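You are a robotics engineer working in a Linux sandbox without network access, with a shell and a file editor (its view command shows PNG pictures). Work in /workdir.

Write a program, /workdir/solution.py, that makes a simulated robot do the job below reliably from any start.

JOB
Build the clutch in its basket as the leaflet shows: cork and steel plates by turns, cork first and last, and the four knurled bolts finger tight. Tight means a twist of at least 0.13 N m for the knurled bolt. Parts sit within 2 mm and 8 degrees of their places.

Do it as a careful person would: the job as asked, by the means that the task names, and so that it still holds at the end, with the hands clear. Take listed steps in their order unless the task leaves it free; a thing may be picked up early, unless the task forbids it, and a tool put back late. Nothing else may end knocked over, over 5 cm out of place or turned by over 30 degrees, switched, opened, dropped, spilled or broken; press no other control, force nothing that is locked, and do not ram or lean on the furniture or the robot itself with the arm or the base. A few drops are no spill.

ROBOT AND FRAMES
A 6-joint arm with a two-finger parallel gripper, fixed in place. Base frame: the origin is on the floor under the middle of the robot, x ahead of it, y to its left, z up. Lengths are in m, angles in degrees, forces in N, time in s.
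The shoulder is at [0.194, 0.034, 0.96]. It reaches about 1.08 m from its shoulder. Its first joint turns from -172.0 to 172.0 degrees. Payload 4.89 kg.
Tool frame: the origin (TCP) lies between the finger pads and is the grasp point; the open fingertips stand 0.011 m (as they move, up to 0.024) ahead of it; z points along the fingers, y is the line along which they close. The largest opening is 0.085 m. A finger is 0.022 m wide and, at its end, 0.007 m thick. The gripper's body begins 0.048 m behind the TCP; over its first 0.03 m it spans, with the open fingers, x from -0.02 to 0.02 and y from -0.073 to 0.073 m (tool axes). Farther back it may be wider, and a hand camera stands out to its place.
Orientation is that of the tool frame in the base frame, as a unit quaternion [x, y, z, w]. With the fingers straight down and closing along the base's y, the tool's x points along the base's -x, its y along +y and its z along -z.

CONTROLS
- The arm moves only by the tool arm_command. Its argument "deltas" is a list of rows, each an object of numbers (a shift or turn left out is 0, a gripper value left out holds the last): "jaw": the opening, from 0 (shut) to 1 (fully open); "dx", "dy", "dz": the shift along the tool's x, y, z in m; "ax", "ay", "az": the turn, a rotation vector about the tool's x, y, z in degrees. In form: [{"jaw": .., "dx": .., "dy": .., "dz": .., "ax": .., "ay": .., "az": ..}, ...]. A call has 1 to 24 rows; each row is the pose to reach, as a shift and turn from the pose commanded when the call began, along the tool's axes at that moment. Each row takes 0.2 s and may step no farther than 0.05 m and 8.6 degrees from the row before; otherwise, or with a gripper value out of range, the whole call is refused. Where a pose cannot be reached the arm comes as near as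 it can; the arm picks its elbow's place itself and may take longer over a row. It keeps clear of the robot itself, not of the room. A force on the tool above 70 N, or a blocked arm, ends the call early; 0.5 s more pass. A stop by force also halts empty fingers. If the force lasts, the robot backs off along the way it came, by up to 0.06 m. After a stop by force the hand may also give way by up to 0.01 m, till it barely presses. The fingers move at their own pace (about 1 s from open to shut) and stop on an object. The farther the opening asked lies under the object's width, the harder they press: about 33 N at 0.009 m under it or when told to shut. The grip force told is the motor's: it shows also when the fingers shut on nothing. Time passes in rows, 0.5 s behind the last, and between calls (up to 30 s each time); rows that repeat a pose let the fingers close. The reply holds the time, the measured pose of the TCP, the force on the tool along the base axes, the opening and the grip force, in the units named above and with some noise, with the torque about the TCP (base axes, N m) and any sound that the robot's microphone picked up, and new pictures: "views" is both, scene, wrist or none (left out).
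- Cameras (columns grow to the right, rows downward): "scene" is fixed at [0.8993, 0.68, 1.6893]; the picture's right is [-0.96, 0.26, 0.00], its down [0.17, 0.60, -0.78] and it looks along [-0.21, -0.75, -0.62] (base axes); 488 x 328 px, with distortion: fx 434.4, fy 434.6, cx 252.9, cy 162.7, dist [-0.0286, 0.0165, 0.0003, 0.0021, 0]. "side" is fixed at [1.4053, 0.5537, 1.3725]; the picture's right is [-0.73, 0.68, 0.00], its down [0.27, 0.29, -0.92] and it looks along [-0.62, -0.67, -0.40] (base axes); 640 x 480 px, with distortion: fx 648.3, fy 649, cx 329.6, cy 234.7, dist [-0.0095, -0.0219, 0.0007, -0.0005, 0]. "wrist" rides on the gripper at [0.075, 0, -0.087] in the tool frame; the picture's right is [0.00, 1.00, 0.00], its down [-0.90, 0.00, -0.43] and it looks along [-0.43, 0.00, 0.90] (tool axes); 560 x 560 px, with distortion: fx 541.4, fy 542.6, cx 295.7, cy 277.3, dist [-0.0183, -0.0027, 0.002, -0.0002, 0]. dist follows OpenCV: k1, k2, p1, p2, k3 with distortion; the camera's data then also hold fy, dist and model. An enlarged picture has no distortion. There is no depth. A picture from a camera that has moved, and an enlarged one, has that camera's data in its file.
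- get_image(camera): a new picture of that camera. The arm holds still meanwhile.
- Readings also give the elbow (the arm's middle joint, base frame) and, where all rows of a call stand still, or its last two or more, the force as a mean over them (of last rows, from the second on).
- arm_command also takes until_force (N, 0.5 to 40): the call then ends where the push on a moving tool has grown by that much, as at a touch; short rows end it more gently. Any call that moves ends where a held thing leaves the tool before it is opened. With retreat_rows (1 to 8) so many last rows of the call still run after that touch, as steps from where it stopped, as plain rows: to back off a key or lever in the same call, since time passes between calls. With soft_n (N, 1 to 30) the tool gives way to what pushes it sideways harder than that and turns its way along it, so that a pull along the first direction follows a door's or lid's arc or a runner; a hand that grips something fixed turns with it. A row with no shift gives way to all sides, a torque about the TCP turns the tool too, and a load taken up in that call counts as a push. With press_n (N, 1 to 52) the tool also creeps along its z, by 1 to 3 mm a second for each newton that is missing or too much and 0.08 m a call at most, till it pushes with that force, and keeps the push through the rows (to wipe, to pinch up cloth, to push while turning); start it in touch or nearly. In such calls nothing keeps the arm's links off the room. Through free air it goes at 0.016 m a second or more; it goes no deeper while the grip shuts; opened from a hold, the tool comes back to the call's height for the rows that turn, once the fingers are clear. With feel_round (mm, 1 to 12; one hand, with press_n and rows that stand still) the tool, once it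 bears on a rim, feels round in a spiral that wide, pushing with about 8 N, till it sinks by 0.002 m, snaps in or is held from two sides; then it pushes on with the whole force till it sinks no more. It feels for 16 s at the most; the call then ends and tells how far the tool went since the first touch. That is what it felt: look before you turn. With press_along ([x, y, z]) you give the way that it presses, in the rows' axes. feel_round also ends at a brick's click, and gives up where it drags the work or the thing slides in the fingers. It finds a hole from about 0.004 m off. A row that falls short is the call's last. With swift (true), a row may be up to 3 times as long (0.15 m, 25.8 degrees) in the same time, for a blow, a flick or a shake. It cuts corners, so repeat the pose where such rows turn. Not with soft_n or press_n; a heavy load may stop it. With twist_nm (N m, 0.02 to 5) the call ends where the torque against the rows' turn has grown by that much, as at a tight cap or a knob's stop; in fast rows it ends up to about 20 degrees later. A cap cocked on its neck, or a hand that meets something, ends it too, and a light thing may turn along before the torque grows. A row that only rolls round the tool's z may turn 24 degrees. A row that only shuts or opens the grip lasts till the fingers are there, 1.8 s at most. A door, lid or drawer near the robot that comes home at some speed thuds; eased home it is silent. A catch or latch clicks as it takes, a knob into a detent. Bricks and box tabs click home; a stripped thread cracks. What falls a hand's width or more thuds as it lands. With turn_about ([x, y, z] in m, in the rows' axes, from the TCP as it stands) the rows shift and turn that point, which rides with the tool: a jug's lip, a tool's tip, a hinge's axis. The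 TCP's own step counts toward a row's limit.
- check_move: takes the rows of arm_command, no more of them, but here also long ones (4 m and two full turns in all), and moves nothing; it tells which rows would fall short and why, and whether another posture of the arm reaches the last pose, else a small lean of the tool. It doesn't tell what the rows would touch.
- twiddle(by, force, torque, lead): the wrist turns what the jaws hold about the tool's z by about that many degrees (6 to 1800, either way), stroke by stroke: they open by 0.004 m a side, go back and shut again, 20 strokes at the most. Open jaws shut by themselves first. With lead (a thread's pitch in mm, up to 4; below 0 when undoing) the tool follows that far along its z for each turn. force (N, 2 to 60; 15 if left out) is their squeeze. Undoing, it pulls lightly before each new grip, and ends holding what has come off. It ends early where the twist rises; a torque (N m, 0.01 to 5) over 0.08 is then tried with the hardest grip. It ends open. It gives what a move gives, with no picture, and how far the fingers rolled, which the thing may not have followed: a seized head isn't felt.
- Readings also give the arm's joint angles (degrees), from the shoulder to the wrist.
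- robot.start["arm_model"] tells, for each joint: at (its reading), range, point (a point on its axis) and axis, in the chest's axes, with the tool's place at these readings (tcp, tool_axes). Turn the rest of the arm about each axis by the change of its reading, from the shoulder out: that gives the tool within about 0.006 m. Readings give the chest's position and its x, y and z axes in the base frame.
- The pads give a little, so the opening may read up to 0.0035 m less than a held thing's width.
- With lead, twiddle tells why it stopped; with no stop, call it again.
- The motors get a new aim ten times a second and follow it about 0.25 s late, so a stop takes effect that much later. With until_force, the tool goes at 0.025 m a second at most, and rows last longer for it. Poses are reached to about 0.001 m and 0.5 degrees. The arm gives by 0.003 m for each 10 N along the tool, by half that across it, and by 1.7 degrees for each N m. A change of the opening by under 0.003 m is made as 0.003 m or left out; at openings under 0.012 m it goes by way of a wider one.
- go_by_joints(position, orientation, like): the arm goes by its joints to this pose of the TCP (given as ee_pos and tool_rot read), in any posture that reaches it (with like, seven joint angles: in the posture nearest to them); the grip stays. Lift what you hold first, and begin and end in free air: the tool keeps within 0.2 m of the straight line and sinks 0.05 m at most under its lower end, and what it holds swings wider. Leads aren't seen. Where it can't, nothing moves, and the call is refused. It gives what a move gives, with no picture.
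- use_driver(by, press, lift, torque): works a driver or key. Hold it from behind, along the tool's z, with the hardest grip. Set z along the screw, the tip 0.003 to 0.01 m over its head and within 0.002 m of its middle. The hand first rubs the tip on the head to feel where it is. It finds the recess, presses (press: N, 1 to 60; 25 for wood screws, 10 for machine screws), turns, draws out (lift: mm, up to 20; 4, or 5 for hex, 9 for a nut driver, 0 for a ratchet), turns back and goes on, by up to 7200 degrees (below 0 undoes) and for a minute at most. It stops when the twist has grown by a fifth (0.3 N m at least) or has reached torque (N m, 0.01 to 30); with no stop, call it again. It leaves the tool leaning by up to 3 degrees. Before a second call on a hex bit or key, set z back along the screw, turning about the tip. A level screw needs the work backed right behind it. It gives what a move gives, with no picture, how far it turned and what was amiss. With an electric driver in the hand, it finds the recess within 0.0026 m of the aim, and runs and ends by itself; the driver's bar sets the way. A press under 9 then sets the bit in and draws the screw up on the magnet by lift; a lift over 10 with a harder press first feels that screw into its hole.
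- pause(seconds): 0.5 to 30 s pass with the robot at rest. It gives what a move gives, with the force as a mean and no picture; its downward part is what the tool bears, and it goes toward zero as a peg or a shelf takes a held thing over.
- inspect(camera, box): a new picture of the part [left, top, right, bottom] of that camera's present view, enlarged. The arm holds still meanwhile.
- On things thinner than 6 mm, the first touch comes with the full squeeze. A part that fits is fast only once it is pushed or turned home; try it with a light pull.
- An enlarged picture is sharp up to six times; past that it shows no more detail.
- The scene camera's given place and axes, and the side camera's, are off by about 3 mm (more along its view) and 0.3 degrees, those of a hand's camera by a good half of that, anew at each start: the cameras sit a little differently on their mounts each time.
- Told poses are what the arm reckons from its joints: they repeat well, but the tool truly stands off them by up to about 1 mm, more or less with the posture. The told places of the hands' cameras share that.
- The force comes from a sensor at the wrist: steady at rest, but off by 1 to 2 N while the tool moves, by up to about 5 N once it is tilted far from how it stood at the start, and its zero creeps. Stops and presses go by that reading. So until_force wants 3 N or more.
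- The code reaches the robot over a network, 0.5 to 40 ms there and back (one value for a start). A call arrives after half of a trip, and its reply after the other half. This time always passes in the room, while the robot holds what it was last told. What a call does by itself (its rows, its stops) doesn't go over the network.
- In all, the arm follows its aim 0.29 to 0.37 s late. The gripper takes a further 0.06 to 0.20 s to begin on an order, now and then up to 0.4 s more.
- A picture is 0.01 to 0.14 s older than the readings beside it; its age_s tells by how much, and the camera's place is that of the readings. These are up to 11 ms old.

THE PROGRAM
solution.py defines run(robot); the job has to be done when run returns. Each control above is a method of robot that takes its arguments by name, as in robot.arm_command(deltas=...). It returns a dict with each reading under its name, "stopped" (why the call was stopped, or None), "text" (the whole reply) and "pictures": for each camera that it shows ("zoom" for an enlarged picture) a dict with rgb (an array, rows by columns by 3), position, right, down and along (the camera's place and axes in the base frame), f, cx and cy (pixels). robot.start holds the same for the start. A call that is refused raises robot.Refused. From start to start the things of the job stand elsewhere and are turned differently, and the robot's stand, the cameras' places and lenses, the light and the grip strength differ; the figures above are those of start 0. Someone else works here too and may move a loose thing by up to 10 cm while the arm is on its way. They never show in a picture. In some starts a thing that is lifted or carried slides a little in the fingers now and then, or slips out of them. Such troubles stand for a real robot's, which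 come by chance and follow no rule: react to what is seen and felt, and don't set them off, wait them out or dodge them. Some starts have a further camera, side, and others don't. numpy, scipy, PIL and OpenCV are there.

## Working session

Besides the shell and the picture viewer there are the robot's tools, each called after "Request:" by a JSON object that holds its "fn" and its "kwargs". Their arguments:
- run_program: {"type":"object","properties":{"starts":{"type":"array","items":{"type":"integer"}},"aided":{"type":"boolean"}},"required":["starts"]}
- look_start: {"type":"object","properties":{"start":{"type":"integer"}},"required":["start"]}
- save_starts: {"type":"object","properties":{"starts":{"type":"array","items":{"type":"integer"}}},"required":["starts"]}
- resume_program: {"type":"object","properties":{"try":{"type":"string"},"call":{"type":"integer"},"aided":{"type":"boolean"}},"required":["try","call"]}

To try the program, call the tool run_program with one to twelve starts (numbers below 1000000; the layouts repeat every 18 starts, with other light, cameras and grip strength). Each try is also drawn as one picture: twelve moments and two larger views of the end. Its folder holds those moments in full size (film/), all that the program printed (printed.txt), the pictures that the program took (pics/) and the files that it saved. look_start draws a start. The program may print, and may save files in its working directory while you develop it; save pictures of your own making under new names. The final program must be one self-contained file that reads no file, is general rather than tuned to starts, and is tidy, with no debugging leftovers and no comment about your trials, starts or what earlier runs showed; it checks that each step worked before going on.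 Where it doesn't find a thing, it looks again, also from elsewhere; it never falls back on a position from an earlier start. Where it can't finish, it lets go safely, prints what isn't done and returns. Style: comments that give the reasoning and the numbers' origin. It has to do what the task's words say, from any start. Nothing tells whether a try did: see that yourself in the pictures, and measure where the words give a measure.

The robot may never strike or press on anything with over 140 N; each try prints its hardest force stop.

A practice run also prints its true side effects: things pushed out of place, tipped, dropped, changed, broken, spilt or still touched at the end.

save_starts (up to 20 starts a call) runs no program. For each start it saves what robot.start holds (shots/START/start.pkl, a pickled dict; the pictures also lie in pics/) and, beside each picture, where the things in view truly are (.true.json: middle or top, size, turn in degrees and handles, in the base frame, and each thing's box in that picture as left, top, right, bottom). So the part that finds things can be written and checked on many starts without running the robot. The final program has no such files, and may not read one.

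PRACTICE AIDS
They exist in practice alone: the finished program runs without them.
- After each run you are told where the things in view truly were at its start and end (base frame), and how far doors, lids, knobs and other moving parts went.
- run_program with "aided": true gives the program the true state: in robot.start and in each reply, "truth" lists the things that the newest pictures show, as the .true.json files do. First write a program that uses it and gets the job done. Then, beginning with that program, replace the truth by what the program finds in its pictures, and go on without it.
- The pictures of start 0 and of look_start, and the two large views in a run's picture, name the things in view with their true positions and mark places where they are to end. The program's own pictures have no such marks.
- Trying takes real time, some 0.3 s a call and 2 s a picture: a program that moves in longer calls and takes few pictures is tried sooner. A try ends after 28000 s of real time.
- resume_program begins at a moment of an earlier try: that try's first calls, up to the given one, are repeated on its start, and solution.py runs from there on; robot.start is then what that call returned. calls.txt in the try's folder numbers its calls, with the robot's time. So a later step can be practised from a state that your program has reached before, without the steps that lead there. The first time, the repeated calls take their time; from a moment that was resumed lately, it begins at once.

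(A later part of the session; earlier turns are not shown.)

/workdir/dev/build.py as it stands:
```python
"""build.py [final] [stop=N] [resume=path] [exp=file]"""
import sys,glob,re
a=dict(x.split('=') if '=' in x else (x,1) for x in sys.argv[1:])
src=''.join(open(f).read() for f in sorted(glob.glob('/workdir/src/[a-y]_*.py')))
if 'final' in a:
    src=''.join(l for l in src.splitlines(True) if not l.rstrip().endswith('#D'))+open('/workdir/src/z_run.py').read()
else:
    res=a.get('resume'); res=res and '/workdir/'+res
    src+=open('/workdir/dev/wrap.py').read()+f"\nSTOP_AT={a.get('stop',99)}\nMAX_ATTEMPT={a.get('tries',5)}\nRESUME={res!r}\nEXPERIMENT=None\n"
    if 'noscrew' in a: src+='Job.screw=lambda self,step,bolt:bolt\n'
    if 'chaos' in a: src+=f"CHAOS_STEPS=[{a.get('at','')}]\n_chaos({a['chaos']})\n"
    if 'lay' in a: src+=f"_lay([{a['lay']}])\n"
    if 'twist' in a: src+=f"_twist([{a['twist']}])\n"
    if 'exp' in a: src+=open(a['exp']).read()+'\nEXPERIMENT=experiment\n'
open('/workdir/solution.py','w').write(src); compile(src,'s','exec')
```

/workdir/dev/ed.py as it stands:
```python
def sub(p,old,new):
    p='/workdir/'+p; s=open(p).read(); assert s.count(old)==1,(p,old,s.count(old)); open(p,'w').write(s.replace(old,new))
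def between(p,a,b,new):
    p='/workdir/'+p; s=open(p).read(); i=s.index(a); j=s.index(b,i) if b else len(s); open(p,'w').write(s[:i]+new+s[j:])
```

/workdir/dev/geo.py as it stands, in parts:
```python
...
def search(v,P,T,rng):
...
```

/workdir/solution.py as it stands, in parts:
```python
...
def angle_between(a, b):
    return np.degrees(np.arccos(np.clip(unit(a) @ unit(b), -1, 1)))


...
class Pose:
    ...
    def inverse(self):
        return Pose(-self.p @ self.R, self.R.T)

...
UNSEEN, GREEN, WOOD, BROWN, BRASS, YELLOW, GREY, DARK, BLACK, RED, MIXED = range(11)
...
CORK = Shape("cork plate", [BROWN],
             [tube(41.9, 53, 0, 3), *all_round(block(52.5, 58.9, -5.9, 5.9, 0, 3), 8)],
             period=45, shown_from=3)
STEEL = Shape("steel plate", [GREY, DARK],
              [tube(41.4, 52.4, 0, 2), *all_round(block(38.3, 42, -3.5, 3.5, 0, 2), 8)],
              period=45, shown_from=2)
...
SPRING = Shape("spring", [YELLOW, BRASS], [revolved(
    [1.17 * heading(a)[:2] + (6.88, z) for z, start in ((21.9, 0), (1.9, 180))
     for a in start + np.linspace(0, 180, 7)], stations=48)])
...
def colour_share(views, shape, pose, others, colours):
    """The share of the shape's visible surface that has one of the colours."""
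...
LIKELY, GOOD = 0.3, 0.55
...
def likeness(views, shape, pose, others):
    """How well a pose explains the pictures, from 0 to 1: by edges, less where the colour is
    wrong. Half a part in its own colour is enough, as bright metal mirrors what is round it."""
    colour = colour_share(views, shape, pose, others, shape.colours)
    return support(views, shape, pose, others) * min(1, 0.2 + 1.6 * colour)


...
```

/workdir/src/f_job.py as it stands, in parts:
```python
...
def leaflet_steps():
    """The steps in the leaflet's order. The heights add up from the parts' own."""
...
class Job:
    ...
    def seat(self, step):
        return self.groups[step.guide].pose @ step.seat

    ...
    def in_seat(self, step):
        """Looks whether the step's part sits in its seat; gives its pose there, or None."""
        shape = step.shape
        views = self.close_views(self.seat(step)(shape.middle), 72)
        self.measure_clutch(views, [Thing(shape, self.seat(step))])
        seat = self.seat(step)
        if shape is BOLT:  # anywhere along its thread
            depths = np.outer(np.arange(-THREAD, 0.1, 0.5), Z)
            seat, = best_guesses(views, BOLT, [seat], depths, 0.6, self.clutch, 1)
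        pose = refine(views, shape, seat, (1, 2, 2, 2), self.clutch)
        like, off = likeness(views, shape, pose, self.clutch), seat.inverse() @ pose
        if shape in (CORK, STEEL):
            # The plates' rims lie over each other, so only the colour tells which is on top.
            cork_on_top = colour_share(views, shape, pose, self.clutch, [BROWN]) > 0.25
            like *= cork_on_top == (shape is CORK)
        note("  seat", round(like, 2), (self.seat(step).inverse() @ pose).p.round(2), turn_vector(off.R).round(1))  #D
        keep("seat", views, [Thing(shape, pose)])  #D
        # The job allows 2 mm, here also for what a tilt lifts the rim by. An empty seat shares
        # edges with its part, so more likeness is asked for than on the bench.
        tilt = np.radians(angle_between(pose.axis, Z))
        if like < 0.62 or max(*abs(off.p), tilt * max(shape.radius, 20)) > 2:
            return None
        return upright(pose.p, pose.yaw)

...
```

Request:
{"fn": "run_program", "kwargs": {"starts": [44,45,46,47,48,49,50,51]}}

```text
start 44: the program ran to its end; ended at 1154 s after 568 calls; force stops 0; side effects: none; picture: runs/047_start44/film.png
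truly, at the start (base frame, m): thrust washer middle [0.66, -0.472, 0.759], turned -127.0 degrees; clutch hub middle [0.402, -0.355, 0.764], turned -127.0 degrees; pressure plate middle [0.355, -0.71, 0.758], turned -124.0 degrees; cork plate middle [0.637, -0.134, 0.759], turned -133.0 degrees; steel plate middle [0.301, -0.457, 0.759], turned -135.0 degrees; cork plate middle [0.534, -0.243, 0.759], turned -133.0 degrees; steel plate middle [0.195, -0.563, 0.759], turned -135.0 degrees; cork plate middle [0.742, -0.233, 0.759], turned -133.0 degrees; steel plate middle [0.403, -0.558, 0.759], turned -135.0 degrees; cork plate middle [0.639, -0.342, 0.759], turned -133.0 degrees; thrust button middle [0.336, -0.546, 0.758], turned 31.0 degrees; clutch spring middle [0.476, -0.176, 0.752], turned -136.0 degrees; clutch spring middle [0.744, 0.059, 0.752], turned -85.0 degrees; clutch spring middle [0.905, -0.074, 0.752], turned -43.0 degrees; clutch spring middle [0.859, -0.346, 0.752], turned -173.0 degrees; knurled bolt middle [0.082, -0.685, 0.749], turned 94.0 degrees
truly, at the end (base frame, m): thrust washer middle [0.526, -0.456, 0.775], turned -142.0 degrees; clutch hub middle [0.527, -0.456, 0.8], turned -135.0 degrees; pressure plate middle [0.527, -0.456, 0.806], turned -135.0 degrees; cork plate middle [0.526, -0.456, 0.796], turned -135.0 degrees; steel plate middle [0.527, -0.457, 0.794], turned -135.0 degrees; cork plate middle [0.527, -0.456, 0.786], turned -135.0 degrees; steel plate middle [0.526, -0.457, 0.789], turned -135.0 degrees; cork plate middle [0.527, -0.456, 0.781], turned -135.0 degrees; steel plate middle [0.527, -0.457, 0.784], turned -135.0 degrees; cork plate middle [0.527, -0.456, 0.791], turned -135.0 degrees; thrust button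 middle [0.527, -0.456, 0.813], turned 31.0 degrees; clutch spring middle [0.527, -0.43, 0.814], turned -92.0 degrees; clutch spring middle [0.552, -0.456, 0.814], turned -116.0 degrees; clutch spring middle [0.526, -0.482, 0.814], turned -103.0 degrees; clutch spring middle [0.501, -0.457, 0.814], turned 81.0 degrees; knurled bolt middle [0.527, -0.482, 0.823], turned 128.0 degrees
bolt tight: the twist reached 0.17 N m
bolt tight: the twist reached 0.17 N m
bolt tight: the twist reached 0.17 N m
bolt tight: the twist reached 0.17 N m
steps left 0

start 45: the program ran to its end; ended at 1045 s after 561 calls; force stops 0; side effects: none; picture: runs/047_start45/film.png
truly, at the start (base frame, m): thrust washer middle [0.736, -0.404, 0.759], turned -135.0 degrees; clutch hub middle [0.472, -0.286, 0.764], turned 39.0 degrees; pressure plate middle [0.382, -0.581, 0.766], turned 53.0 degrees; cork plate middle [0.714, -0.052, 0.759], turned -134.0 degrees; steel plate middle [0.377, -0.403, 0.759], turned -132.0 degrees; cork plate middle [0.609, -0.16, 0.759], turned -134.0 degrees; steel plate middle [0.276, -0.514, 0.759], turned -132.0 degrees; cork plate middle [0.817, -0.152, 0.759], turned -134.0 degrees; steel plate middle [0.483, -0.5, 0.759], turned -132.0 degrees; cork plate middle [0.713, -0.26, 0.759], turned -134.0 degrees; thrust button middle [0.729, -0.329, 0.75], turned 3.0 degrees; clutch spring middle [0.868, 0.037, 0.752], turned -157.0 degrees; clutch spring middle [0.833, -0.305, 0.752], turned -94.0 degrees; clutch spring middle [0.914, -0.187, 0.752], turned -37.0 degrees; clutch spring middle [0.934, 0.092, 0.752], turned -5.0 degrees; knurled bolt middle [0.148, -0.576, 0.757], turned 94.0 degrees
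truly, at the end (base frame, m): thrust washer middle [0.598, -0.385, 0.775], turned -137.0 degrees; clutch hub middle [0.597, -0.385, 0.8], turned 45.0 degrees; pressure plate middle [0.597, -0.385, 0.806], turned 46.0 degrees; cork plate middle [0.597, -0.385, 0.791], turned -135.0 degrees; steel plate middle [0.597, -0.385, 0.789], turned -135.0 degrees; cork plate middle [0.597, -0.385, 0.781], turned -135.0 degrees; steel plate middle [0.598, -0.385, 0.794], turned -135.0 degrees; cork plate middle [0.598, -0.385, 0.786], turned -135.0 degrees; steel plate middle [0.597, -0.385, 0.784], turned -135.0 degrees; cork plate middle [0.597, -0.385, 0.796], turned -135.0 degrees; thrust button middle [0.597, -0.385, 0.813], turned 0.0 degrees; clutch spring middle [0.596, -0.359, 0.814], turned 98.0 degrees; clutch spring middle [0.597, -0.412, 0.814], turned -108.0 degrees; clutch spring middle [0.572, -0.385, 0.814], turned -143.0 degrees; clutch spring middle [0.623, -0.385, 0.814], turned -125.0 degrees; knurled bolt middle [0.571, -0.385, 0.823], turned 177.0 degrees
bolt tight: the twist reached 0.22 N m
bolt tight: the twist reached 0.22 N m
bolt tight: the twist reached 0.22 N m
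bolt tight: the twist reached 0.22 N m
steps left 0

start 46: the program ran to its end; ended at 1199 s after 600 calls; force stops 0; side effects: none; picture: runs/047_start46/film.png
truly, at the start (base frame, m): thrust washer middle [0.788, -0.501, 0.759], turned -128.0 degrees; clutch hub middle [0.482, -0.414, 0.764], turned 55.0 degrees; pressure plate middle [0.424, -0.722, 0.767], turned 176.0 degrees; cork plate middle [0.729, -0.207, 0.759], turned -137.0 degrees; steel plate middle [0.384, -0.554, 0.759], turned -135.0 degrees; cork plate middle [0.619, -0.309, 0.759], turned -137.0 degrees; steel plate middle [0.278, -0.66, 0.759], turned -135.0 degrees; cork plate middle [0.827, -0.312, 0.759], turned -137.0 degrees; steel plate middle [0.486, -0.655, 0.759], turned -135.0 degrees; cork plate middle [0.717, -0.414, 0.759], turned -137.0 degrees; thrust button middle [0.466, -0.841, 0.75], turned 46.0 degrees; clutch spring middle [0.953, -0.416, 0.752], turned -164.0 degrees; clutch spring middle [0.817, -0.009, 0.752], turned -114.0 degrees; clutch spring middle [0.968, -0.168, 0.752], turned 176.0 degrees; clutch spring middle [0.955, -0.273, 0.752], turned -168.0 degrees; knurled bolt middle [0.195, -0.631, 0.749], turned -138.0 degrees
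truly, at the end (base frame, m): thrust washer middle [0.598, -0.527, 0.775], turned -142.0 degrees; clutch hub middle [0.598, -0.527, 0.8], turned 45.0 degrees; pressure plate middle [0.598, -0.527, 0.806], turned 135.0 degrees; cork plate middle [0.597, -0.526, 0.796], turned -135.0 degrees; steel plate middle [0.598, -0.527, 0.784], turned -135.0 degrees; cork plate middle [0.597, -0.527, 0.791], turned -135.0 degrees; steel plate middle [0.598, -0.527, 0.789], turned -134.0 degrees; cork plate middle [0.598, -0.527, 0.786], turned -135.0 degrees; steel plate middle [0.598, -0.527, 0.794], turned -135.0 degrees; cork plate middle [0.597, -0.526, 0.781], turned -135.0 degrees; thrust button middle [0.598, -0.527, 0.813], turned 60.0 degrees; clutch spring middle [0.572, -0.527, 0.814], turned -163.0 degrees; clutch spring middle [0.597, -0.501, 0.814], turned -128.0 degrees; clutch spring middle [0.624, -0.527, 0.814], turned 161.0 degrees; clutch spring middle [0.598, -0.552, 0.814], turned -122.0 degrees; knurled bolt middle [0.572, -0.527, 0.823], turned -139.0 degrees
bolt tight: the twist reached 0.22 N m
bolt tight: the twist reached 0.22 N m
bolt tight: the twist reached 0.22 N m
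bolt tight: the twist reached 0.22 N m
steps left 0

start 47: the program ran to its end; ended at 1319 s after 645 calls; force stops 0; side effects: none; picture: runs/047_start47/film.png
truly, at the start (base frame, m): thrust washer middle [0.665, -0.474, 0.759], turned -135.0 degrees; clutch hub middle [0.401, -0.31, 0.764], turned -99.0 degrees; pressure plate middle [0.298, -0.595, 0.764], turned 144.0 degrees; cork plate middle [0.66, -0.136, 0.759], turned -135.0 degrees; steel plate middle [0.296, -0.46, 0.759], turned -136.0 degrees; cork plate middle [0.554, -0.242, 0.759], turned -135.0 degrees; steel plate middle [0.188, -0.564, 0.759], turned -136.0 degrees; cork plate middle [0.762, -0.238, 0.759], turned -135.0 degrees; steel plate middle [0.396, -0.564, 0.759], turned -136.0 degrees; cork plate middle [0.656, -0.344, 0.759], turned -135.0 degrees; thrust button middle [0.708, -0.525, 0.75], turned -15.0 degrees; clutch spring middle [0.495, -0.178, 0.752], turned 55.0 degrees; clutch spring middle [0.894, -0.194, 0.752], turned 138.0 degrees; clutch spring middle [0.75, 0.004, 0.752], turned 83.0 degrees; clutch spring middle [0.673, -0.007, 0.752], turned -19.0 degrees; knurled bolt middle [0.066, -0.656, 0.749], turned 141.0 degrees
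truly, at the end (base frame, m): thrust washer middle [0.527, -0.456, 0.775], turned -151.0 degrees; clutch hub middle [0.527, -0.456, 0.8], turned -135.0 degrees; pressure plate middle [0.527, -0.457, 0.806], turned -135.0 degrees; cork plate middle [0.527, -0.456, 0.796], turned -135.0 degrees; steel plate middle [0.527, -0.456, 0.789], turned -135.0 degrees; cork plate middle [0.527, -0.456, 0.786], turned -135.0 degrees; steel plate middle [0.527, -0.456, 0.784], turned -135.0 degrees; cork plate middle [0.527, -0.456, 0.781], turned -135.0 degrees; steel plate middle [0.527, -0.457, 0.794], turned -135.0 degrees; cork plate middle [0.527, -0.456, 0.791], turned -135.0 degrees; thrust button middle [0.527, -0.457, 0.813], turned -30.0 degrees; clutch spring middle [0.553, -0.457, 0.814], turned 69.0 degrees; clutch spring middle [0.5, -0.456, 0.814], turned 138.0 degrees; clutch spring middle [0.527, -0.482, 0.814], turned 7.0 degrees; clutch spring middle [0.527, -0.43, 0.814], turned 26.0 degrees; knurled bolt middle [0.527, -0.43, 0.823], turned 100.0 degrees
thrust button: the thrust button has been moved
bolt tight: the twist reached 0.22 N m
bolt tight: the twist reached 0.17 N m
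bolt tight: the twist reached 0.17 N m
bolt tight: the twist reached 0.22 N m
steps left 0

start 48: the program ran to its end; ended at 1190 s after 616 calls; force stops 0; side effects: none; picture: runs/047_start48/film.png
truly, at the start (base frame, m): thrust washer middle [0.705, -0.613, 0.759], turned -141.0 degrees; clutch hub middle [0.474, -0.442, 0.764], turned 37.0 degrees; pressure plate middle [0.376, -0.726, 0.767], turned -146.0 degrees; cork plate middle [0.695, -0.243, 0.759], turned -135.0 degrees; steel plate middle [0.359, -0.576, 0.759], turned -135.0 degrees; cork plate middle [0.589, -0.349, 0.759], turned -135.0 degrees; steel plate middle [0.253, -0.682, 0.759], turned -135.0 degrees; cork plate middle [0.797, -0.344, 0.759], turned -135.0 degrees; steel plate middle [0.461, -0.677, 0.759], turned -135.0 degrees; cork plate middle [0.691, -0.45, 0.759], turned -135.0 degrees; thrust button middle [0.338, -0.464, 0.75], turned 150.0 degrees; clutch spring middle [0.971, -0.222, 0.752], turned 81.0 degrees; clutch spring middle [0.821, -0.521, 0.752], turned 141.0 degrees; clutch spring middle [0.869, -0.524, 0.752], turned 90.0 degrees; clutch spring middle [0.585, -0.229, 0.752], turned -9.0 degrees; knurled bolt middle [0.106, -0.809, 0.749], turned 74.0 degrees
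truly, at the end (base frame, m): thrust washer middle [0.563, -0.562, 0.775], turned -142.0 degrees; clutch hub middle [0.562, -0.562, 0.8], turned 45.0 degrees; pressure plate middle [0.562, -0.562, 0.806], turned -135.0 degrees; cork plate middle [0.562, -0.562, 0.796], turned -135.0 degrees; steel plate middle [0.563, -0.562, 0.784], turned -134.0 degrees; cork plate middle [0.562, -0.562, 0.791], turned -135.0 degrees; steel plate middle [0.563, -0.562, 0.789], turned -135.0 degrees; cork plate middle [0.562, -0.562, 0.781], turned -135.0 degrees; steel plate middle [0.563, -0.562, 0.794], turned -135.0 degrees; cork plate middle [0.562, -0.562, 0.786], turned -135.0 degrees; thrust button middle [0.563, -0.562, 0.813], turned -166.0 degrees; clutch spring middle [0.589, -0.562, 0.814], turned 65.0 degrees; clutch spring middle [0.536, -0.563, 0.814], turned 156.0 degrees; clutch spring middle [0.562, -0.588, 0.814], turned 75.0 degrees; clutch spring middle [0.562, -0.536, 0.814], turned 51.0 degrees; knurled bolt middle [0.588, -0.562, 0.823], turned 57.0 degrees
spring: the spring isn't in its seat
bolt tight: the twist reached 0.22 N m
bolt tight: the twist reached 0.22 N m
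bolt tight: the twist reached 0.22 N m
bolt tight: the twist reached 0.22 N m
steps left 0

start 49: the program ran to its end; ended at 1042 s after 566 calls; force stops 0; side effects: none; picture: runs/047_start49/film.png
truly, at the start (base frame, m): thrust washer middle [0.659, -0.415, 0.759], turned -130.0 degrees; clutch hub middle [0.363, -0.348, 0.764], turned 75.0 degrees; pressure plate middle [0.297, -0.682, 0.759], turned -49.0 degrees; cork plate middle [0.589, -0.136, 0.759], turned -135.0 degrees; steel plate middle [0.232, -0.454, 0.759], turned -134.0 degrees; cork plate middle [0.483, -0.242, 0.759], turned -135.0 degrees; steel plate middle [0.128, -0.561, 0.759], turned -134.0 degrees; cork plate middle [0.691, -0.238, 0.759], turned -135.0 degrees; steel plate middle [0.336, -0.554, 0.759], turned -134.0 degrees; cork plate middle [0.585, -0.344, 0.759], turned -135.0 degrees; thrust button middle [0.343, -0.562, 0.758], turned 63.0 degrees; clutch spring middle [0.45, -0.158, 0.752], turned -178.0 degrees; clutch spring middle [0.736, -0.066, 0.76], turned -150.0 degrees; clutch spring middle [0.643, 0.045, 0.752], turned -41.0 degrees; clutch spring middle [0.698, -0.028, 0.748], turned 34.0 degrees; knurled bolt middle [0.008, -0.721, 0.749], turned -7.0 degrees
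truly, at the end (base frame, m): thrust washer middle [0.456, -0.455, 0.775], turned -145.0 degrees; clutch hub middle [0.456, -0.456, 0.8], turned 45.0 degrees; pressure plate middle [0.457, -0.456, 0.806], turned -45.0 degrees; cork plate middle [0.456, -0.456, 0.791], turned -135.0 degrees; steel plate middle [0.456, -0.456, 0.794], turned -135.0 degrees; cork plate middle [0.456, -0.456, 0.796], turned -135.0 degrees; steel plate middle [0.457, -0.457, 0.784], turned -135.0 degrees; cork plate middle [0.456, -0.456, 0.781], turned -134.0 degrees; steel plate middle [0.456, -0.456, 0.789], turned -135.0 degrees; cork plate middle [0.457, -0.456, 0.786], turned -135.0 degrees; thrust button middle [0.456, -0.456, 0.813], turned 48.0 degrees; clutch spring middle [0.431, -0.456, 0.814], turned 167.0 degrees; clutch spring middle [0.457, -0.481, 0.814], turned -149.0 degrees; clutch spring middle [0.482, -0.456, 0.814], turned -86.0 degrees; clutch spring middle [0.456, -0.431, 0.814], turned 91.0 degrees; knurled bolt middle [0.456, -0.43, 0.823], turned 56.0 degrees
bolt tight: the twist reached 0.22 N m
bolt tight: the twist reached 0.22 N m
bolt tight: the twist reached 0.22 N m
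bolt tight: the twist reached 0.22 N m
steps left 0

start 50: the program ran to its end; ended at 1342 s after 690 calls; force stops 0; side effects: none; picture: runs/047_start50/film.png
truly, at the start (base frame, m): thrust washer middle [0.62, -0.461, 0.759], turned -124.0 degrees; clutch hub middle [0.381, -0.279, 0.764], turned -53.0 degrees; pressure plate middle [0.271, -0.559, 0.764], turned 91.0 degrees; cork plate middle [0.624, -0.101, 0.759], turned -135.0 degrees; steel plate middle [0.29, -0.421, 0.759], turned -145.0 degrees; cork plate middle [0.518, -0.207, 0.759], turned -135.0 degrees; steel plate middle [0.167, -0.507, 0.759], turned -145.0 degrees; cork plate middle [0.726, -0.203, 0.759], turned -135.0 degrees; steel plate middle [0.373, -0.538, 0.759], turned -145.0 degrees; cork plate middle [0.62, -0.309, 0.759], turned -135.0 degrees; thrust button middle [0.561, -0.524, 0.758], turned 116.0 degrees; clutch spring middle [0.879, -0.164, 0.752], turned -175.0 degrees; clutch spring middle [0.562, -0.032, 0.752], turned 66.0 degrees; clutch spring middle [0.901, -0.278, 0.752], turned 67.0 degrees; clutch spring middle [0.804, 0.035, 0.752], turned -144.0 degrees; knurled bolt middle [-0.025, -0.611, 0.749], turned 164.0 degrees
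truly, at the end (base frame, m): clutch hub middle [0.492, -0.421, 0.8], turned -45.0 degrees; pressure plate middle [0.492, -0.421, 0.806], turned 135.0 degrees; cork plate middle [0.492, -0.421, 0.796], turned -135.0 degrees; steel plate middle [0.492, -0.421, 0.784], turned -135.0 degrees; cork plate middle [0.491, -0.421, 0.791], turned -135.0 degrees; steel plate middle [0.491, -0.421, 0.789], turned -135.0 degrees; cork plate middle [0.492, -0.42, 0.781], turned -135.0 degrees; steel plate middle [0.492, -0.421, 0.794], turned -135.0 degrees; cork plate middle [0.492, -0.421, 0.786], turned -135.0 degrees; thrust button middle [0.492, -0.421, 0.813], turned 117.0 degrees; clutch spring middle [0.492, -0.446, 0.814], turned -130.0 degrees; clutch spring middle [0.518, -0.421, 0.814], turned 3.0 degrees; clutch spring middle [0.466, -0.421, 0.814], turned 37.0 degrees; clutch spring middle [0.491, -0.394, 0.814], turned 156.0 degrees; knurled bolt middle [0.492, -0.447, 0.823], turned -168.0 degrees; knurled bolt middle [0.492, -0.395, 0.823], turned -175.0 degrees
steel plate: a move ended early (stopped in row 1: the held thing left the tool; the commanded pose is now the measured one)
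bolt tight: the twist reached 0.22 N m
bolt: a part slipped out of the fingers
bolt tight: the twist reached 0.22 N m
bolt tight: the twist reached 0.22 N m
bolt tight: the twist reached 0.22 N m
steps left 0

start 51: the program ran to its end; ended at 1125 s after 572 calls; force stops 0; side effects: none; picture: runs/047_start51/film.png
truly, at the start (base frame, m): thrust washer middle [0.595, -0.545, 0.759], turned -135.0 degrees; clutch hub middle [0.367, -0.443, 0.764], turned -3.0 degrees; pressure plate middle [0.294, -0.847, 0.748], turned -2.0 degrees; cork plate middle [0.571, -0.204, 0.759], turned -135.0 degrees; steel plate middle [0.244, -0.551, 0.759], turned -135.0 degrees; cork plate middle [0.465, -0.31, 0.759], turned -135.0 degrees; steel plate middle [0.137, -0.657, 0.759], turned -135.0 degrees; cork plate middle [0.673, -0.305, 0.759], turned -135.0 degrees; steel plate middle [0.345, -0.653, 0.759], turned -135.0 degrees; cork plate middle [0.567, -0.412, 0.759], turned -135.0 degrees; thrust button middle [0.59, -0.616, 0.75], turned -173.0 degrees; clutch spring middle [0.704, -0.185, 0.76], turned -161.0 degrees; clutch spring middle [0.802, -0.304, 0.752], turned 104.0 degrees; clutch spring middle [0.611, -0.074, 0.752], turned 78.0 degrees; clutch spring middle [0.805, -0.141, 0.752], turned -31.0 degrees; knurled bolt middle [-0.026, -0.728, 0.749], turned -176.0 degrees
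truly, at the end (base frame, m): thrust washer middle [0.456, -0.527, 0.775], turned -150.0 degrees; clutch hub middle [0.456, -0.527, 0.8], turned 45.0 degrees; pressure plate middle [0.457, -0.527, 0.806], turned 45.0 degrees; cork plate middle [0.456, -0.527, 0.791], turned -135.0 degrees; steel plate middle [0.457, -0.526, 0.789], turned -135.0 degrees; cork plate middle [0.456, -0.526, 0.796], turned -135.0 degrees; steel plate middle [0.456, -0.527, 0.794], turned -135.0 degrees; cork plate middle [0.456, -0.526, 0.781], turned -135.0 degrees; steel plate middle [0.456, -0.527, 0.784], turned -135.0 degrees; cork plate middle [0.456, -0.527, 0.786], turned -135.0 degrees; thrust button middle [0.457, -0.527, 0.813], turned -170.0 degrees; clutch spring middle [0.457, -0.5, 0.814], turned 170.0 degrees; clutch spring middle [0.431, -0.527, 0.814], turned 104.0 degrees; clutch spring middle [0.483, -0.527, 0.814], turned 3.0 degrees; clutch spring middle [0.456, -0.553, 0.814], turned -75.0 degrees; knurled bolt middle [0.457, -0.553, 0.823], turned -157.0 degrees
bolt tight: the twist reached 0.22 N m
bolt tight: the twist reached 0.22 N m
bolt tight: the twist reached 0.22 N m
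bolt tight: the twist reached 0.22 N m
steps left 0
```

```bash
cd /workdir; for s in 44 45 46 47 48 49 50 51; do echo "--- $s"; grep -E 'MISHAP|STOPPED|SHORT|END|blocked|fallen|turn in' runs/047_start$s/log.txt | cut -c1-200; done; echo; grep -B22 -A22 MISHAP runs/047_start48/log.txt | cut -c1-200
```

```text
--- 44
[ 420  1549]   STOPPED twiddle the twist at the wrist rose to the torque asked for
[ 466  2133]   STOPPED twiddle the twist at the wrist rose to the torque asked for
[ 516  2746]   STOPPED twiddle the twist at the wrist rose to the torque asked for
[ 562  3336]   STOPPED twiddle the twist at the wrist rose to the torque asked for
[ 568  3345] END steps left 0 clock 1154.0 cpu 69 MB 234
--- 45
[ 419  1408]   STOPPED twiddle the twist at the wrist rose to the torque asked for
[ 464  1941]   STOPPED twiddle the twist at the wrist rose to the torque asked for
[ 509  2459]   STOPPED twiddle the twist at the wrist rose to the torque asked for
[ 555  2968]   STOPPED twiddle the twist at the wrist rose to the torque asked for
[ 561  2976] END steps left 0 clock 1044.6 cpu 70 MB 243
--- 46
[ 443  1490]   STOPPED twiddle the twist at the wrist rose to the torque asked for
[ 488  1931]   STOPPED twiddle the twist at the wrist rose to the torque asked for
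[ 534  2392]   STOPPED twiddle the twist at the wrist rose to the torque asked for
[ 594  2949]   STOPPED twiddle the twist at the wrist rose to the torque asked for
[ 600  2957] END steps left 0 clock 1199.3 cpu 110 MB 239
--- 47
[ 290   696] MISHAP the thrust button has been moved k 56 
[ 487  1653]   STOPPED twiddle the twist at the wrist rose to the torque asked for
[ 548  2304]   STOPPED twiddle the twist at the wrist rose to the torque asked for
[ 594  2890]   STOPPED twiddle the twist at the wrist rose to the torque asked for
[ 639  3381]   STOPPED twiddle the twist at the wrist rose to the torque asked for
[ 645  3390] END steps left 0 clock 1318.9 cpu 99 MB 261
--- 48
[ 360   882] MISHAP the spring isn't in its seat k 70 
[ 448  1558]   STOPPED twiddle the twist at the wrist rose to the torque asked for
[ 508  2070]   STOPPED twiddle the twist at the wrist rose to the torque asked for
[ 553  2591]   STOPPED twiddle the twist at the wrist rose to the torque asked for
[ 610  3141]   STOPPED twiddle the twist at the wrist rose to the torque asked for
[ 616  3150] END steps left 0 clock 1190.2 cpu 79 MB 240
--- 49
[ 413  1415]   STOPPED twiddle the twist at the wrist rose to the torque asked for
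[ 460  1901]   STOPPED twiddle the twist at the wrist rose to the torque asked for
[ 504  2372]   STOPPED twiddle the twist at the wrist rose to the torque asked for
[ 560  2880]   STOPPED twiddle the twist at the wrist rose to the torque asked for
[ 566  2889] END steps left 0 clock 1042.4 cpu 69 MB 242
--- 50
[ 215   498]   STOPPED arm_command stopped in row 1: the held thing left the tool; the commanded pose is now the measured one
[ 215   498]   SHORT [-73.38462808 208.92122117  15.10925332] [-79.19406606  55.58549737  60.52394498 116.42829525  90.01053995 100.6479155 ] stopped in row 1: the held thing left the tool; the comman
[ 215   498] MISHAP a move ended early (stopped in row 1: the held thing left the tool; the commanded pose is now the measured one) k 39 
[ 488  1615]   STOPPED twiddle the twist at the wrist rose to the torque asked for
[ 506  1653]   STOPPED arm_command stopped in row 4: the held thing left the tool; the commanded pose is now the measured one
[ 506  1653]   SHORT [0.62327011 0.93633913 0.63441586] [-96.26035545  40.3609837   96.46881962 129.75471764 125.37526087 102.09572748] stopped in row 4: the held thing left the tool; the commanded po
[ 506  1653] MISHAP a part slipped out of the fingers k 93 
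[ 577  2233]   STOPPED twiddle the twist at the wrist rose to the torque asked for
[ 624  2745]   STOPPED twiddle the twist at the wrist rose to the torque asked for
[ 684  3295]   STOPPED twiddle the twist at the wrist rose to the torque asked for
[ 690  3303] END steps left 0 clock 1341.5 cpu 123 MB 264
--- 51
[ 423  1515]   STOPPED twiddle the twist at the wrist rose to the torque asked for
[ 469  2107]   STOPPED twiddle the twist at the wrist rose to the torque asked for
[ 513  2667]   STOPPED twiddle the twist at the wrist rose to the torque asked for
[ 566  3276]   STOPPED twiddle the twist at the wrist rose to the torque asked for
[ 572  3285] END steps left 0 clock 1124.9 cpu 72 MB 241

[ 319   770]    beside spring 0.86 [ 869.  -523.2  751. ] [ 0.6  0.  -1.8] tilt 0.4
[ 319   773]    grasp cost 2.4 of 16656
[ 321   778]   hover 0.78 [0.02 0.34 0.01] lean 9 spread 4.5
[ 324   785]   gripped 15.9 of 16.1 short 0.0 [0.9, -0.6, 1.4] 30.9
[ 327   793]   load 0.71 moved [-0.03  0.03 -0.02] [-0.  0. -0.]
[ 327   793]   aim [-0.2  -0.19 37.08] [-0.  0.  0.]
[ 329   796]   load 0.68 moved [-0.02  0.02 -0.01] [-0.  0. -0.]
[ 329   796]   aim [ 0.23  0.82 28.62] [-0.  -0.   0.1]
[ 331   810]   end 0.5 drop 5 True [0.3, -0.5, 1.6]
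[ 337   820]   seat 0.89 [-0.11  0.43  0.54] [ 0.3 -0.  -0. ]
[ 337   820] == step 12 spring k65 clock 534
[ 341   828]   study spring 0.89 [ 869.2 -523.2  751.2] [ 0.2 -0.   0.2] tilt 0.5
[ 341   830]    grasp cost 6.9 of 16656
[ 344   837]   hover 0.8 [-0.34  0.25  0.03] lean 18 spread 4.5
[ 347   844]   gripped 15.9 of 16.1 short 0.0 [1.0, -0.8, 1.7] 29.7
[ 350   852]   unmoved 0.54 best 0.62
[ 350   852]   load 0.54 moved [ 0.06 -0.01  0.04] [-0. -0. -0.]
[ 350   852]   aim [ 0.66 -0.7  37.44] [-0.   0.   0.2]
[ 352   855]   load 0.57 moved [ 0.06 -0.01  0.04] [-0. -0. -0.]
[ 352   855]   aim [-0.18 -0.01 27.92] [-0.   0.   0.2]
[ 354   868]   end 0.0 drop 5 True [0.7, -0.4, 2.1]
[ 360   882]   seat 0.71 [-0.4   0.31 -2.3 ] [ 1.4  1.2 -0. ]
[ 360   882] MISHAP the spring isn't in its seat k 70 
[ 364   887]   seat 0.82 [-0.62  0.5   0.  ] [ 0.4  0.5 -0. ]
[ 364   887] == step 13 spring k71 clock 579
[ 369   899]   study spring 0.8 [ 971.  -221.9  751.3] [ 0.1  0.2 -0.9] tilt 0.8
[ 369   901]    grasp cost 2.2 of 16656
[ 371   907]   hover 0.77 [-0.08 -0.08  0.01] lean 9 spread 4.5
[ 374   914]   gripped 16.5 of 16.1 short 0.0 [1.2, -0.5, 1.5] 29.7
[ 377   923]   load 0.68 moved [-0.09  0.05 -0.06] [-0.  0. -0.]
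[ 377   924]   aim [ 0.6  -0.04 37.3 ] [-0.2 -0.1  0.2]
[ 379   926]   load 0.65 moved [-0.06  0.04 -0.03] [-0.  0. -0.]
[ 379   926]   aim [-0.38 -0.31 27.76] [-0.2 -0.2  0.2]
[ 381   946]   end -2.0 drop 5 False [0.9, 0.2, 4.2]
[ 387   959]   seat 0.75 [-0.85 -0.54 -1.73] [-2.5  1.7  0.1]
[ 387   959] == step 14 spring k76 clock 623
[ 391   966]   study spring 0.88 [ 584.7 -228.8  751.1] [ 0.1  0.2 -1.8] tilt 0.1
[ 391   968]    grasp cost 0.9 of 16656
[ 393   972]   hover 0.81 [-0.08  0.03  0.02] lean 0 spread 4.5
[ 396   978]   gripped 16.5 of 16.1 short 0.0 [0.5, -0.1, 1.7] 29.9
[ 399   985]   unmoved 0.54 best 0.52
[ 399   985]   load 0.54 moved [0.08 0.05 0.06] [-0. -0.  0.]
[ 399   985]   aim [ 0.64  0.97 37.13] [0.1 0.  0.1]
[ 401   988]   unmoved 0.52 best 0.5
[ 401   988]   load 0.52 moved [0.05 0.03 0.04] [-0. -0.  0.]
```

View /workdir/runs/047_start50/film.png

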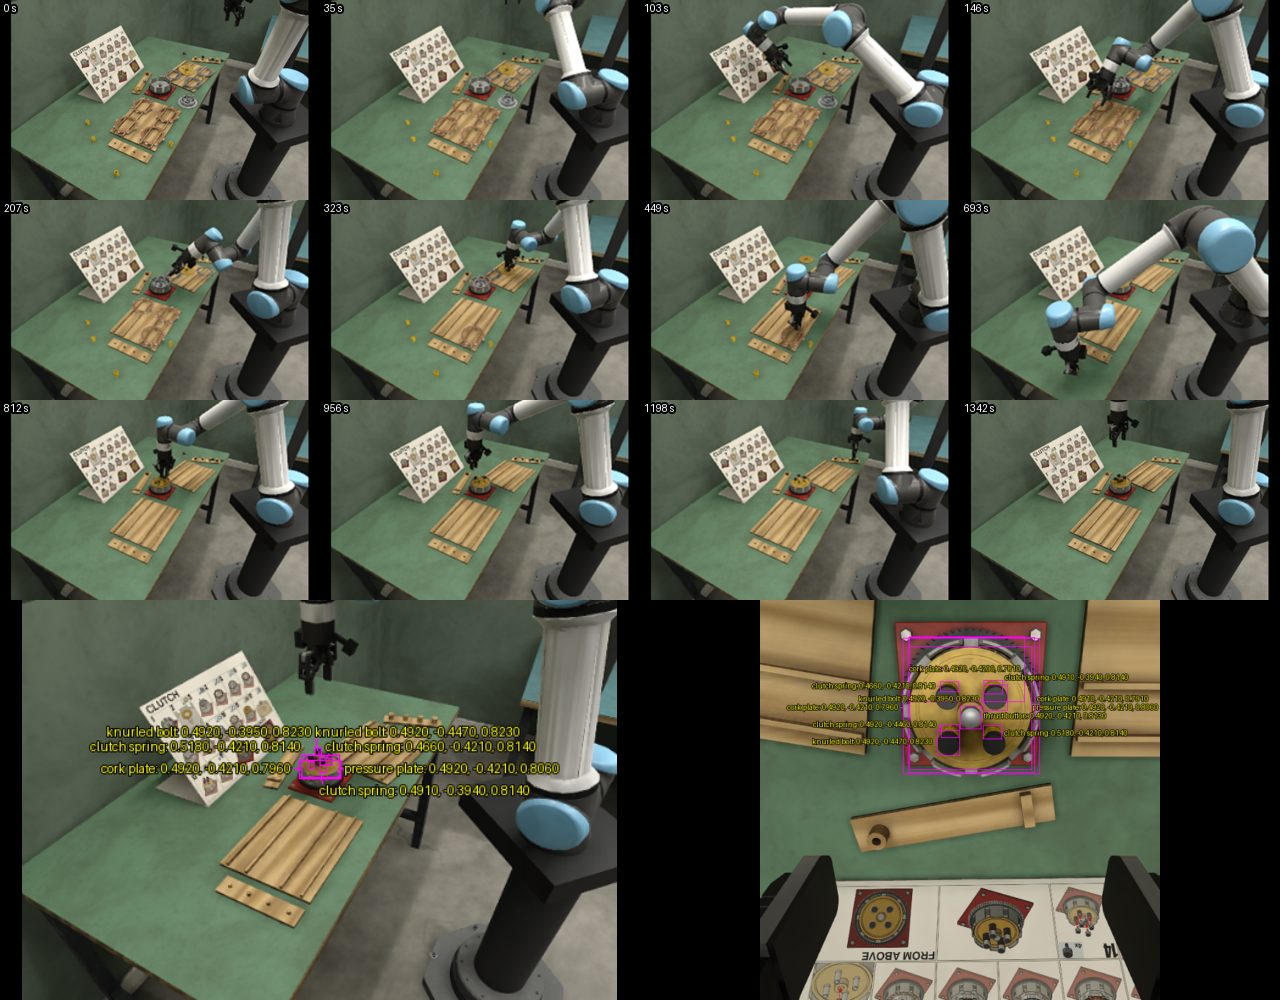

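```bash
cd /workdir && ls -ld --time-style=full-iso runs/047_start*/log.txt runs/047_start*/film.png solution.py | awk '{print $6,$7,$9}'; for s in 44 45 46 47 48 49 50 51; do ls -l --time-style=full-iso runs/047_start$s/k001* | awk '{print $7,$9}'; done
python3 - <<'EOF'
import glob,re,collections,numpy as np
D=collections.defaultdict(list)
for f in sorted(glob.glob('/workdir/runs/04[47]_start*/log.txt')):
    cur=None
    for l in open(f):
        m=re.search(r'== step (\d+) (.*) k\d+',l)
        if m: cur=m[2]
        m=re.search(r'  seat ([\d.]+) \[(.*?)\] \[(.*?)\]',l)
        if m: D[cur].append((float(m[1]),*map(float,m[2].split()),*map(float,m[3].split()),f[14:25]))
for k,v in D.items():
    a=np.array([x[:7] for x in v]); g=a[a[:,0]>0.5]
    print(k,len(a),len(g),'like',np.sort(g[:,0])[:4],'z',np.sort(g[:,3])[[0,1,2,3,-3,-2,-1]],'xy',np.sort(abs(g[:,1:3]).max(1))[-3:],'tilt',np.sort(np.hypot(g[:,4],g[:,5]))[-3:].round(1))
print([x for x in D['spring'] if x[3]<-1.4 or x[0]<0.68])
EOF
```

```text
1970-01-01 00:00:00.000000000 runs/047_start44/film.png
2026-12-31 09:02:01.997318177 runs/047_start44/log.txt
1970-01-01 00:00:00.000000000 runs/047_start45/film.png
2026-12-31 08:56:10.910632746 runs/047_start45/log.txt
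1970-01-01 00:00:00.000000000 runs/047_start46/film.png
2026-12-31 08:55:31.742400320 runs/047_start46/log.txt
1970-01-01 00:00:00.000000000 runs/047_start47/film.png
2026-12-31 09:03:08.619461738 runs/047_start47/log.txt
1970-01-01 00:00:00.000000000 runs/047_start48/film.png
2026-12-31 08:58:47.121311055 runs/047_start48/log.txt
1970-01-01 00:00:00.000000000 runs/047_start49/film.png
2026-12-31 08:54:46.669700057 runs/047_start49/log.txt
1970-01-01 00:00:00.000000000 runs/047_start50/film.png
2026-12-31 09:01:40.285317384 runs/047_start50/log.txt
1970-01-01 00:00:00.000000000 runs/047_start51/film.png
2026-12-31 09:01:01.965315983 runs/047_start51/log.txt
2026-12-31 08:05:34.290697172 solution.py
08:08:03.679475608 runs/047_start44/k001_survey.pkl
08:08:29.589200766 runs/047_start45/k001_survey.pkl
08:08:06.865199936 runs/047_start46/k001_survey.pkl
08:08:30.797200810 runs/047_start47/k001_survey.pkl
08:08:15.409200248 runs/047_start48/k001_survey.pkl
08:08:22.925200523 runs/047_start49/k001_survey.pkl
08:08:31.073200821 runs/047_start50/k001_survey.pkl
08:07:57.746840112 runs/047_start51/k001_survey.pkl
thrust washer 16 16 like [0.94 0.94 0.94 0.94] z [-0.5  -0.39 -0.38 -0.18  0.25  0.29  0.44] xy [0.71 0.77 1.03] tilt [1.8 1.9 2.1]
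hub 16 16 like [0.64 0.74 0.75 0.75] z [-1.08 -0.83 -0.79 -0.77 -0.61 -0.6  -0.57] xy [0.33 0.36 0.4 ] tilt [0.1 0.2 0.4]
cork plate 70 63 like [0.85 0.85 0.85 0.86] z [-1.02 -1.01 -0.99 -0.99 -0.83 -0.82 -0.82] xy [0.69 0.71 0.73] tilt [0.4 0.4 0.6]
steel plate 57 55 like [0.73 0.77 0.77 0.79] z [0.02 0.03 0.03 0.04 4.9  4.94 4.96] xy [0.95 0.95 0.98] tilt [0.8 0.9 1.1]
pressure plate 15 15 like [0.86 0.87 0.88 0.88] z [-0.07 -0.01  0.    0.    0.14  0.26  0.47] xy [0.84 0.87 0.93] tilt [0.3 0.3 0.4]
thrust button 17 15 like [0.83 0.86 0.86 0.86] z [-0.03  0.04  0.28  0.28  0.51  0.54  0.62] xy [0.49 0.58 0.69] tilt [0.6 0.7 0.8]
spring 62 61 like [0.66 0.71 0.71 0.74] z [-2.3  -1.73 -1.39 -1.36  1.23  1.34  1.36] xy [0.87 0.9  1.14] tilt [3.1 3.4 4.3]
bolt 124 120 like [0.68 0.68 0.71 0.72] z [-6.01 -5.88 -5.88 -5.82  0.8   0.8   0.85] xy [0.44 0.47 0.49] tilt [0.4 0.4 0.6]
[(0.25, -1.12, 0.77, 4.42, 1.1, 2.0, -0.0, '044_start43'), (0.66, 0.06, 0.76, -0.82, 3.1, -1.5, -0.0, '044_start43'), (0.71, -0.4, 0.31, -2.3, 1.4, 1.2, -0.0, '047_start48'), (0.75, -0.85, -0.54, -1.73, -2.5, 1.7, 0.1, '047_start48')]
```

```bash
cd /workdir && python3 - <<'EOF'
import glob,re,collections,numpy as np
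D=collections.defaultdict(list)
for f in sorted(glob.glob('/workdir/runs/0[234][0-9]_start*/log.txt')):
    cur=None
    for l in open(f):
        m=re.search(r'== step (\d+) (.*) k\d+',l)
        if m: cur=m[2]
        m=re.search(r'  seat ([\d.]+) \[(.*?)\] \[(.*?)\]',l)
        if m: D[cur].append((float(m[1]),*map(float,m[2].split()),*map(float,m[3].split()),f[14:25]))
for k in 'hub','bolt','spring','thrust button':
    print(k,len(D[k]),[(x[0],round(x[3],1),x[7]) for x in sorted(D[k]) if 0.3<x[0]<0.72 or k=='hub' and x[0]<0.72])
EOF
```

```text
hub 68 [(0.1, -0.6, '029_start27'), (0.1, -1.5, '029_start22'), (0.11, -2.2, '028_start35'), (0.11, -1.7, '046_start11'), (0.11, -1.5, '029_start27'), (0.11, -1.0, '031_start25'), (0.11, -1.1, '031_start25'), (0.11, -0.6, '031_start25'), (0.12, -1.0, '029_start22'), (0.12, -0.8, '029_start27'), (0.13, -0.9, '029_start22'), (0.21, -0.4, '029_start26'), (0.21, -0.4, '029_start26'), (0.22, -0.8, '029_start26'), (0.64, -1.1, '047_start45')]
bolt 183 [(0.58, -6.2, '028_start23'), (0.68, -5.8, '044_start38'), (0.68, 0.6, '044_start38'), (0.71, -5.5, '044_start38')]
spring 115 [(0.66, -0.8, '044_start43'), (0.71, -1.1, '047_start45'), (0.71, -2.3, '047_start48')]
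thrust button 51 [(0.4, -0.8, '031_start25')]
```

```bash
cd /workdir && python3 - <<'EOF'
import glob,re,collections,numpy as np
D=collections.defaultdict(list)
for f in sorted(glob.glob('/workdir/runs/0[234][0-9]_start*/log.txt')):
    cur=None
    for l in open(f):
        m=re.search(r'== step (\d+) (.*) k\d+',l)
        if m: cur=m[2]
        m=re.search(r'  seat ([\d.]+) \[(.*?)\] \[(.*?)\]',l)
        if m: D[cur].append((float(m[1]),*map(float,m[2].split()),*map(float,m[3].split()),f[14:25]))
for k in D:
    if k not in('hub','bolt','spring','thrust button'): print(k,len(D[k]),[(x[0],round(x[3],1),round(np.hypot(x[4],x[5]),1),x[7]) for x in sorted(D[k]) if 0.35<x[0]<0.72])
EOF
```

```text
thrust washer 83 []
cork plate 238 []
steel plate 187 [(0.36, -1.8, np.float64(1.5), '029_start25'), (0.39, 1.0, np.float64(3.3), '046_start9/'), (0.39, 5.7, np.float64(5.3), '046_start11'), (0.43, 5.7, np.float64(5.3), '046_start11'), (0.52, 7.5, np.float64(3.4), '046_start10'), (0.54, 2.0, np.float64(3.2), '046_start9/'), (0.61, 3.4, np.float64(2.8), '046_start10'), (0.7, 8.7, np.float64(1.8), '046_start10'), (0.71, 4.2, np.float64(1.5), '046_start10')]
pressure plate 43 []
None 2 []
```

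```bash
cd /workdir && python3 - <<'EOF'
exec(open('/workdir/dev/ed.py').read())
F='src/f_job.py'
sub(F,'''        like, off = likeness(views, shape, pose, self.clutch), seat.inverse() @ pose
        if shape in (CORK, STEEL):
            # The plates' rims lie over each other, so only the colour tells which is on top.
            cork_on_top = colour_share(views, shape, pose, self.clutch, [BROWN]) > 0.25
            like *= cork_on_top == (shape is CORK)
''','''        like = likeness(views, shape, pose, self.clutch)
        there = like > GOOD
        if shape in (CORK, STEEL):
            # The plates' rims lie over each other, so more likeness is asked of them, and the
            # colour has to tell which kind is on top.
            cork_on_top = colour_share(views, shape, pose, self.clutch, [BROWN]) > 0.25
            there = like > 0.62 and cork_on_top == (shape is CORK)
        elif shape is SPRING:  # it can't sink into the plate, but a coil may pass for its end
            pose.p[2] = max(pose.p[2], seat.p[2])
        off = seat.inverse() @ pose
''')
sub(F,'''        # The job allows 2 mm, here also for what a tilt lifts the rim by. An empty seat shares
        # edges with its part, so more likeness is asked for than on the bench.
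        tilt = np.radians(angle_between(pose.axis, Z))
        if like < 0.62 or max(*abs(off.p), tilt * max(shape.radius, 20)) > 2:
''','''        # The job allows 2 mm, here also for what a tilt lifts the rim by (under 6 degrees).
        tilt = np.radians(angle_between(pose.axis, Z))
        if not there or max(*abs(off.p), tilt * max(shape.radius, 20)) > 2:
''')
EOF
python3 dev/build.py final && grep -nE 'note\(|keep\(|checkpoint|#D|open\(|pickle' solution.py; grep -niE '#.*(start|trial|run[s ]|earlier|tried|test)' solution.py | cut -c1-150; awk 'length>100' solution.py | wc -l; sed -n '/def in_seat/,/---- handling/p' solution.py; python3 -c "
import importlib.util,time
t=time.time(); s=importlib.util.spec_from_file_location('s','/workdir/solution.py'); m=importlib.util.module_from_spec(s); s.loader.exec_module(m); print(len(m.leaflet_steps()), round(time.time()-t,1))"; cp solution.py /tmp/final_v1.py
```

```text
776:    # A picture edge belongs to the nearest model edge that runs the same way, as with the
1009:    # The clutch's own circles draw the guesses to its middle. So the spots round it are tried
1819:            # can go are tried: out along the fingers, or a little across their ends.
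0
    def in_seat(self, step):
        """Looks whether the step's part sits in its seat; gives its pose there, or None."""
        shape = step.shape
        views = self.close_views(self.seat(step)(shape.middle), 72)
        self.measure_clutch(views, [Thing(shape, self.seat(step))])
        seat = self.seat(step)
        if shape is BOLT:  # anywhere along its thread
            depths = np.outer(np.arange(-THREAD, 0.1, 0.5), Z)
            seat, = best_guesses(views, BOLT, [seat], depths, 0.6, self.clutch, 1)
        pose = refine(views, shape, seat, (1, 2, 2, 2), self.clutch)
        like = likeness(views, shape, pose, self.clutch)
        there = like > GOOD
        if shape in (CORK, STEEL):
            # The plates' rims lie over each other, so more likeness is asked of them, and the
            # colour has to tell which kind is on top.
            cork_on_top = colour_share(views, shape, pose, self.clutch, [BROWN]) > 0.25
            there = like > 0.62 and cork_on_top == (shape is CORK)
        elif shape is SPRING:  # it can't sink into the plate, but a coil may pass for its end
            pose.p[2] = max(pose.p[2], seat.p[2])
        off = seat.inverse() @ pose
        # The job allows 2 mm, here also for what a tilt lifts the rim by (under 6 degrees).
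        tilt = np.radians(angle_between(pose.axis, Z))
        if not there or max(*abs(off.p), tilt * max(shape.radius, 20)) > 2:
            return None
        return upright(pose.p, pose.yaw)

    # ---- handling ----
19 2.5
```

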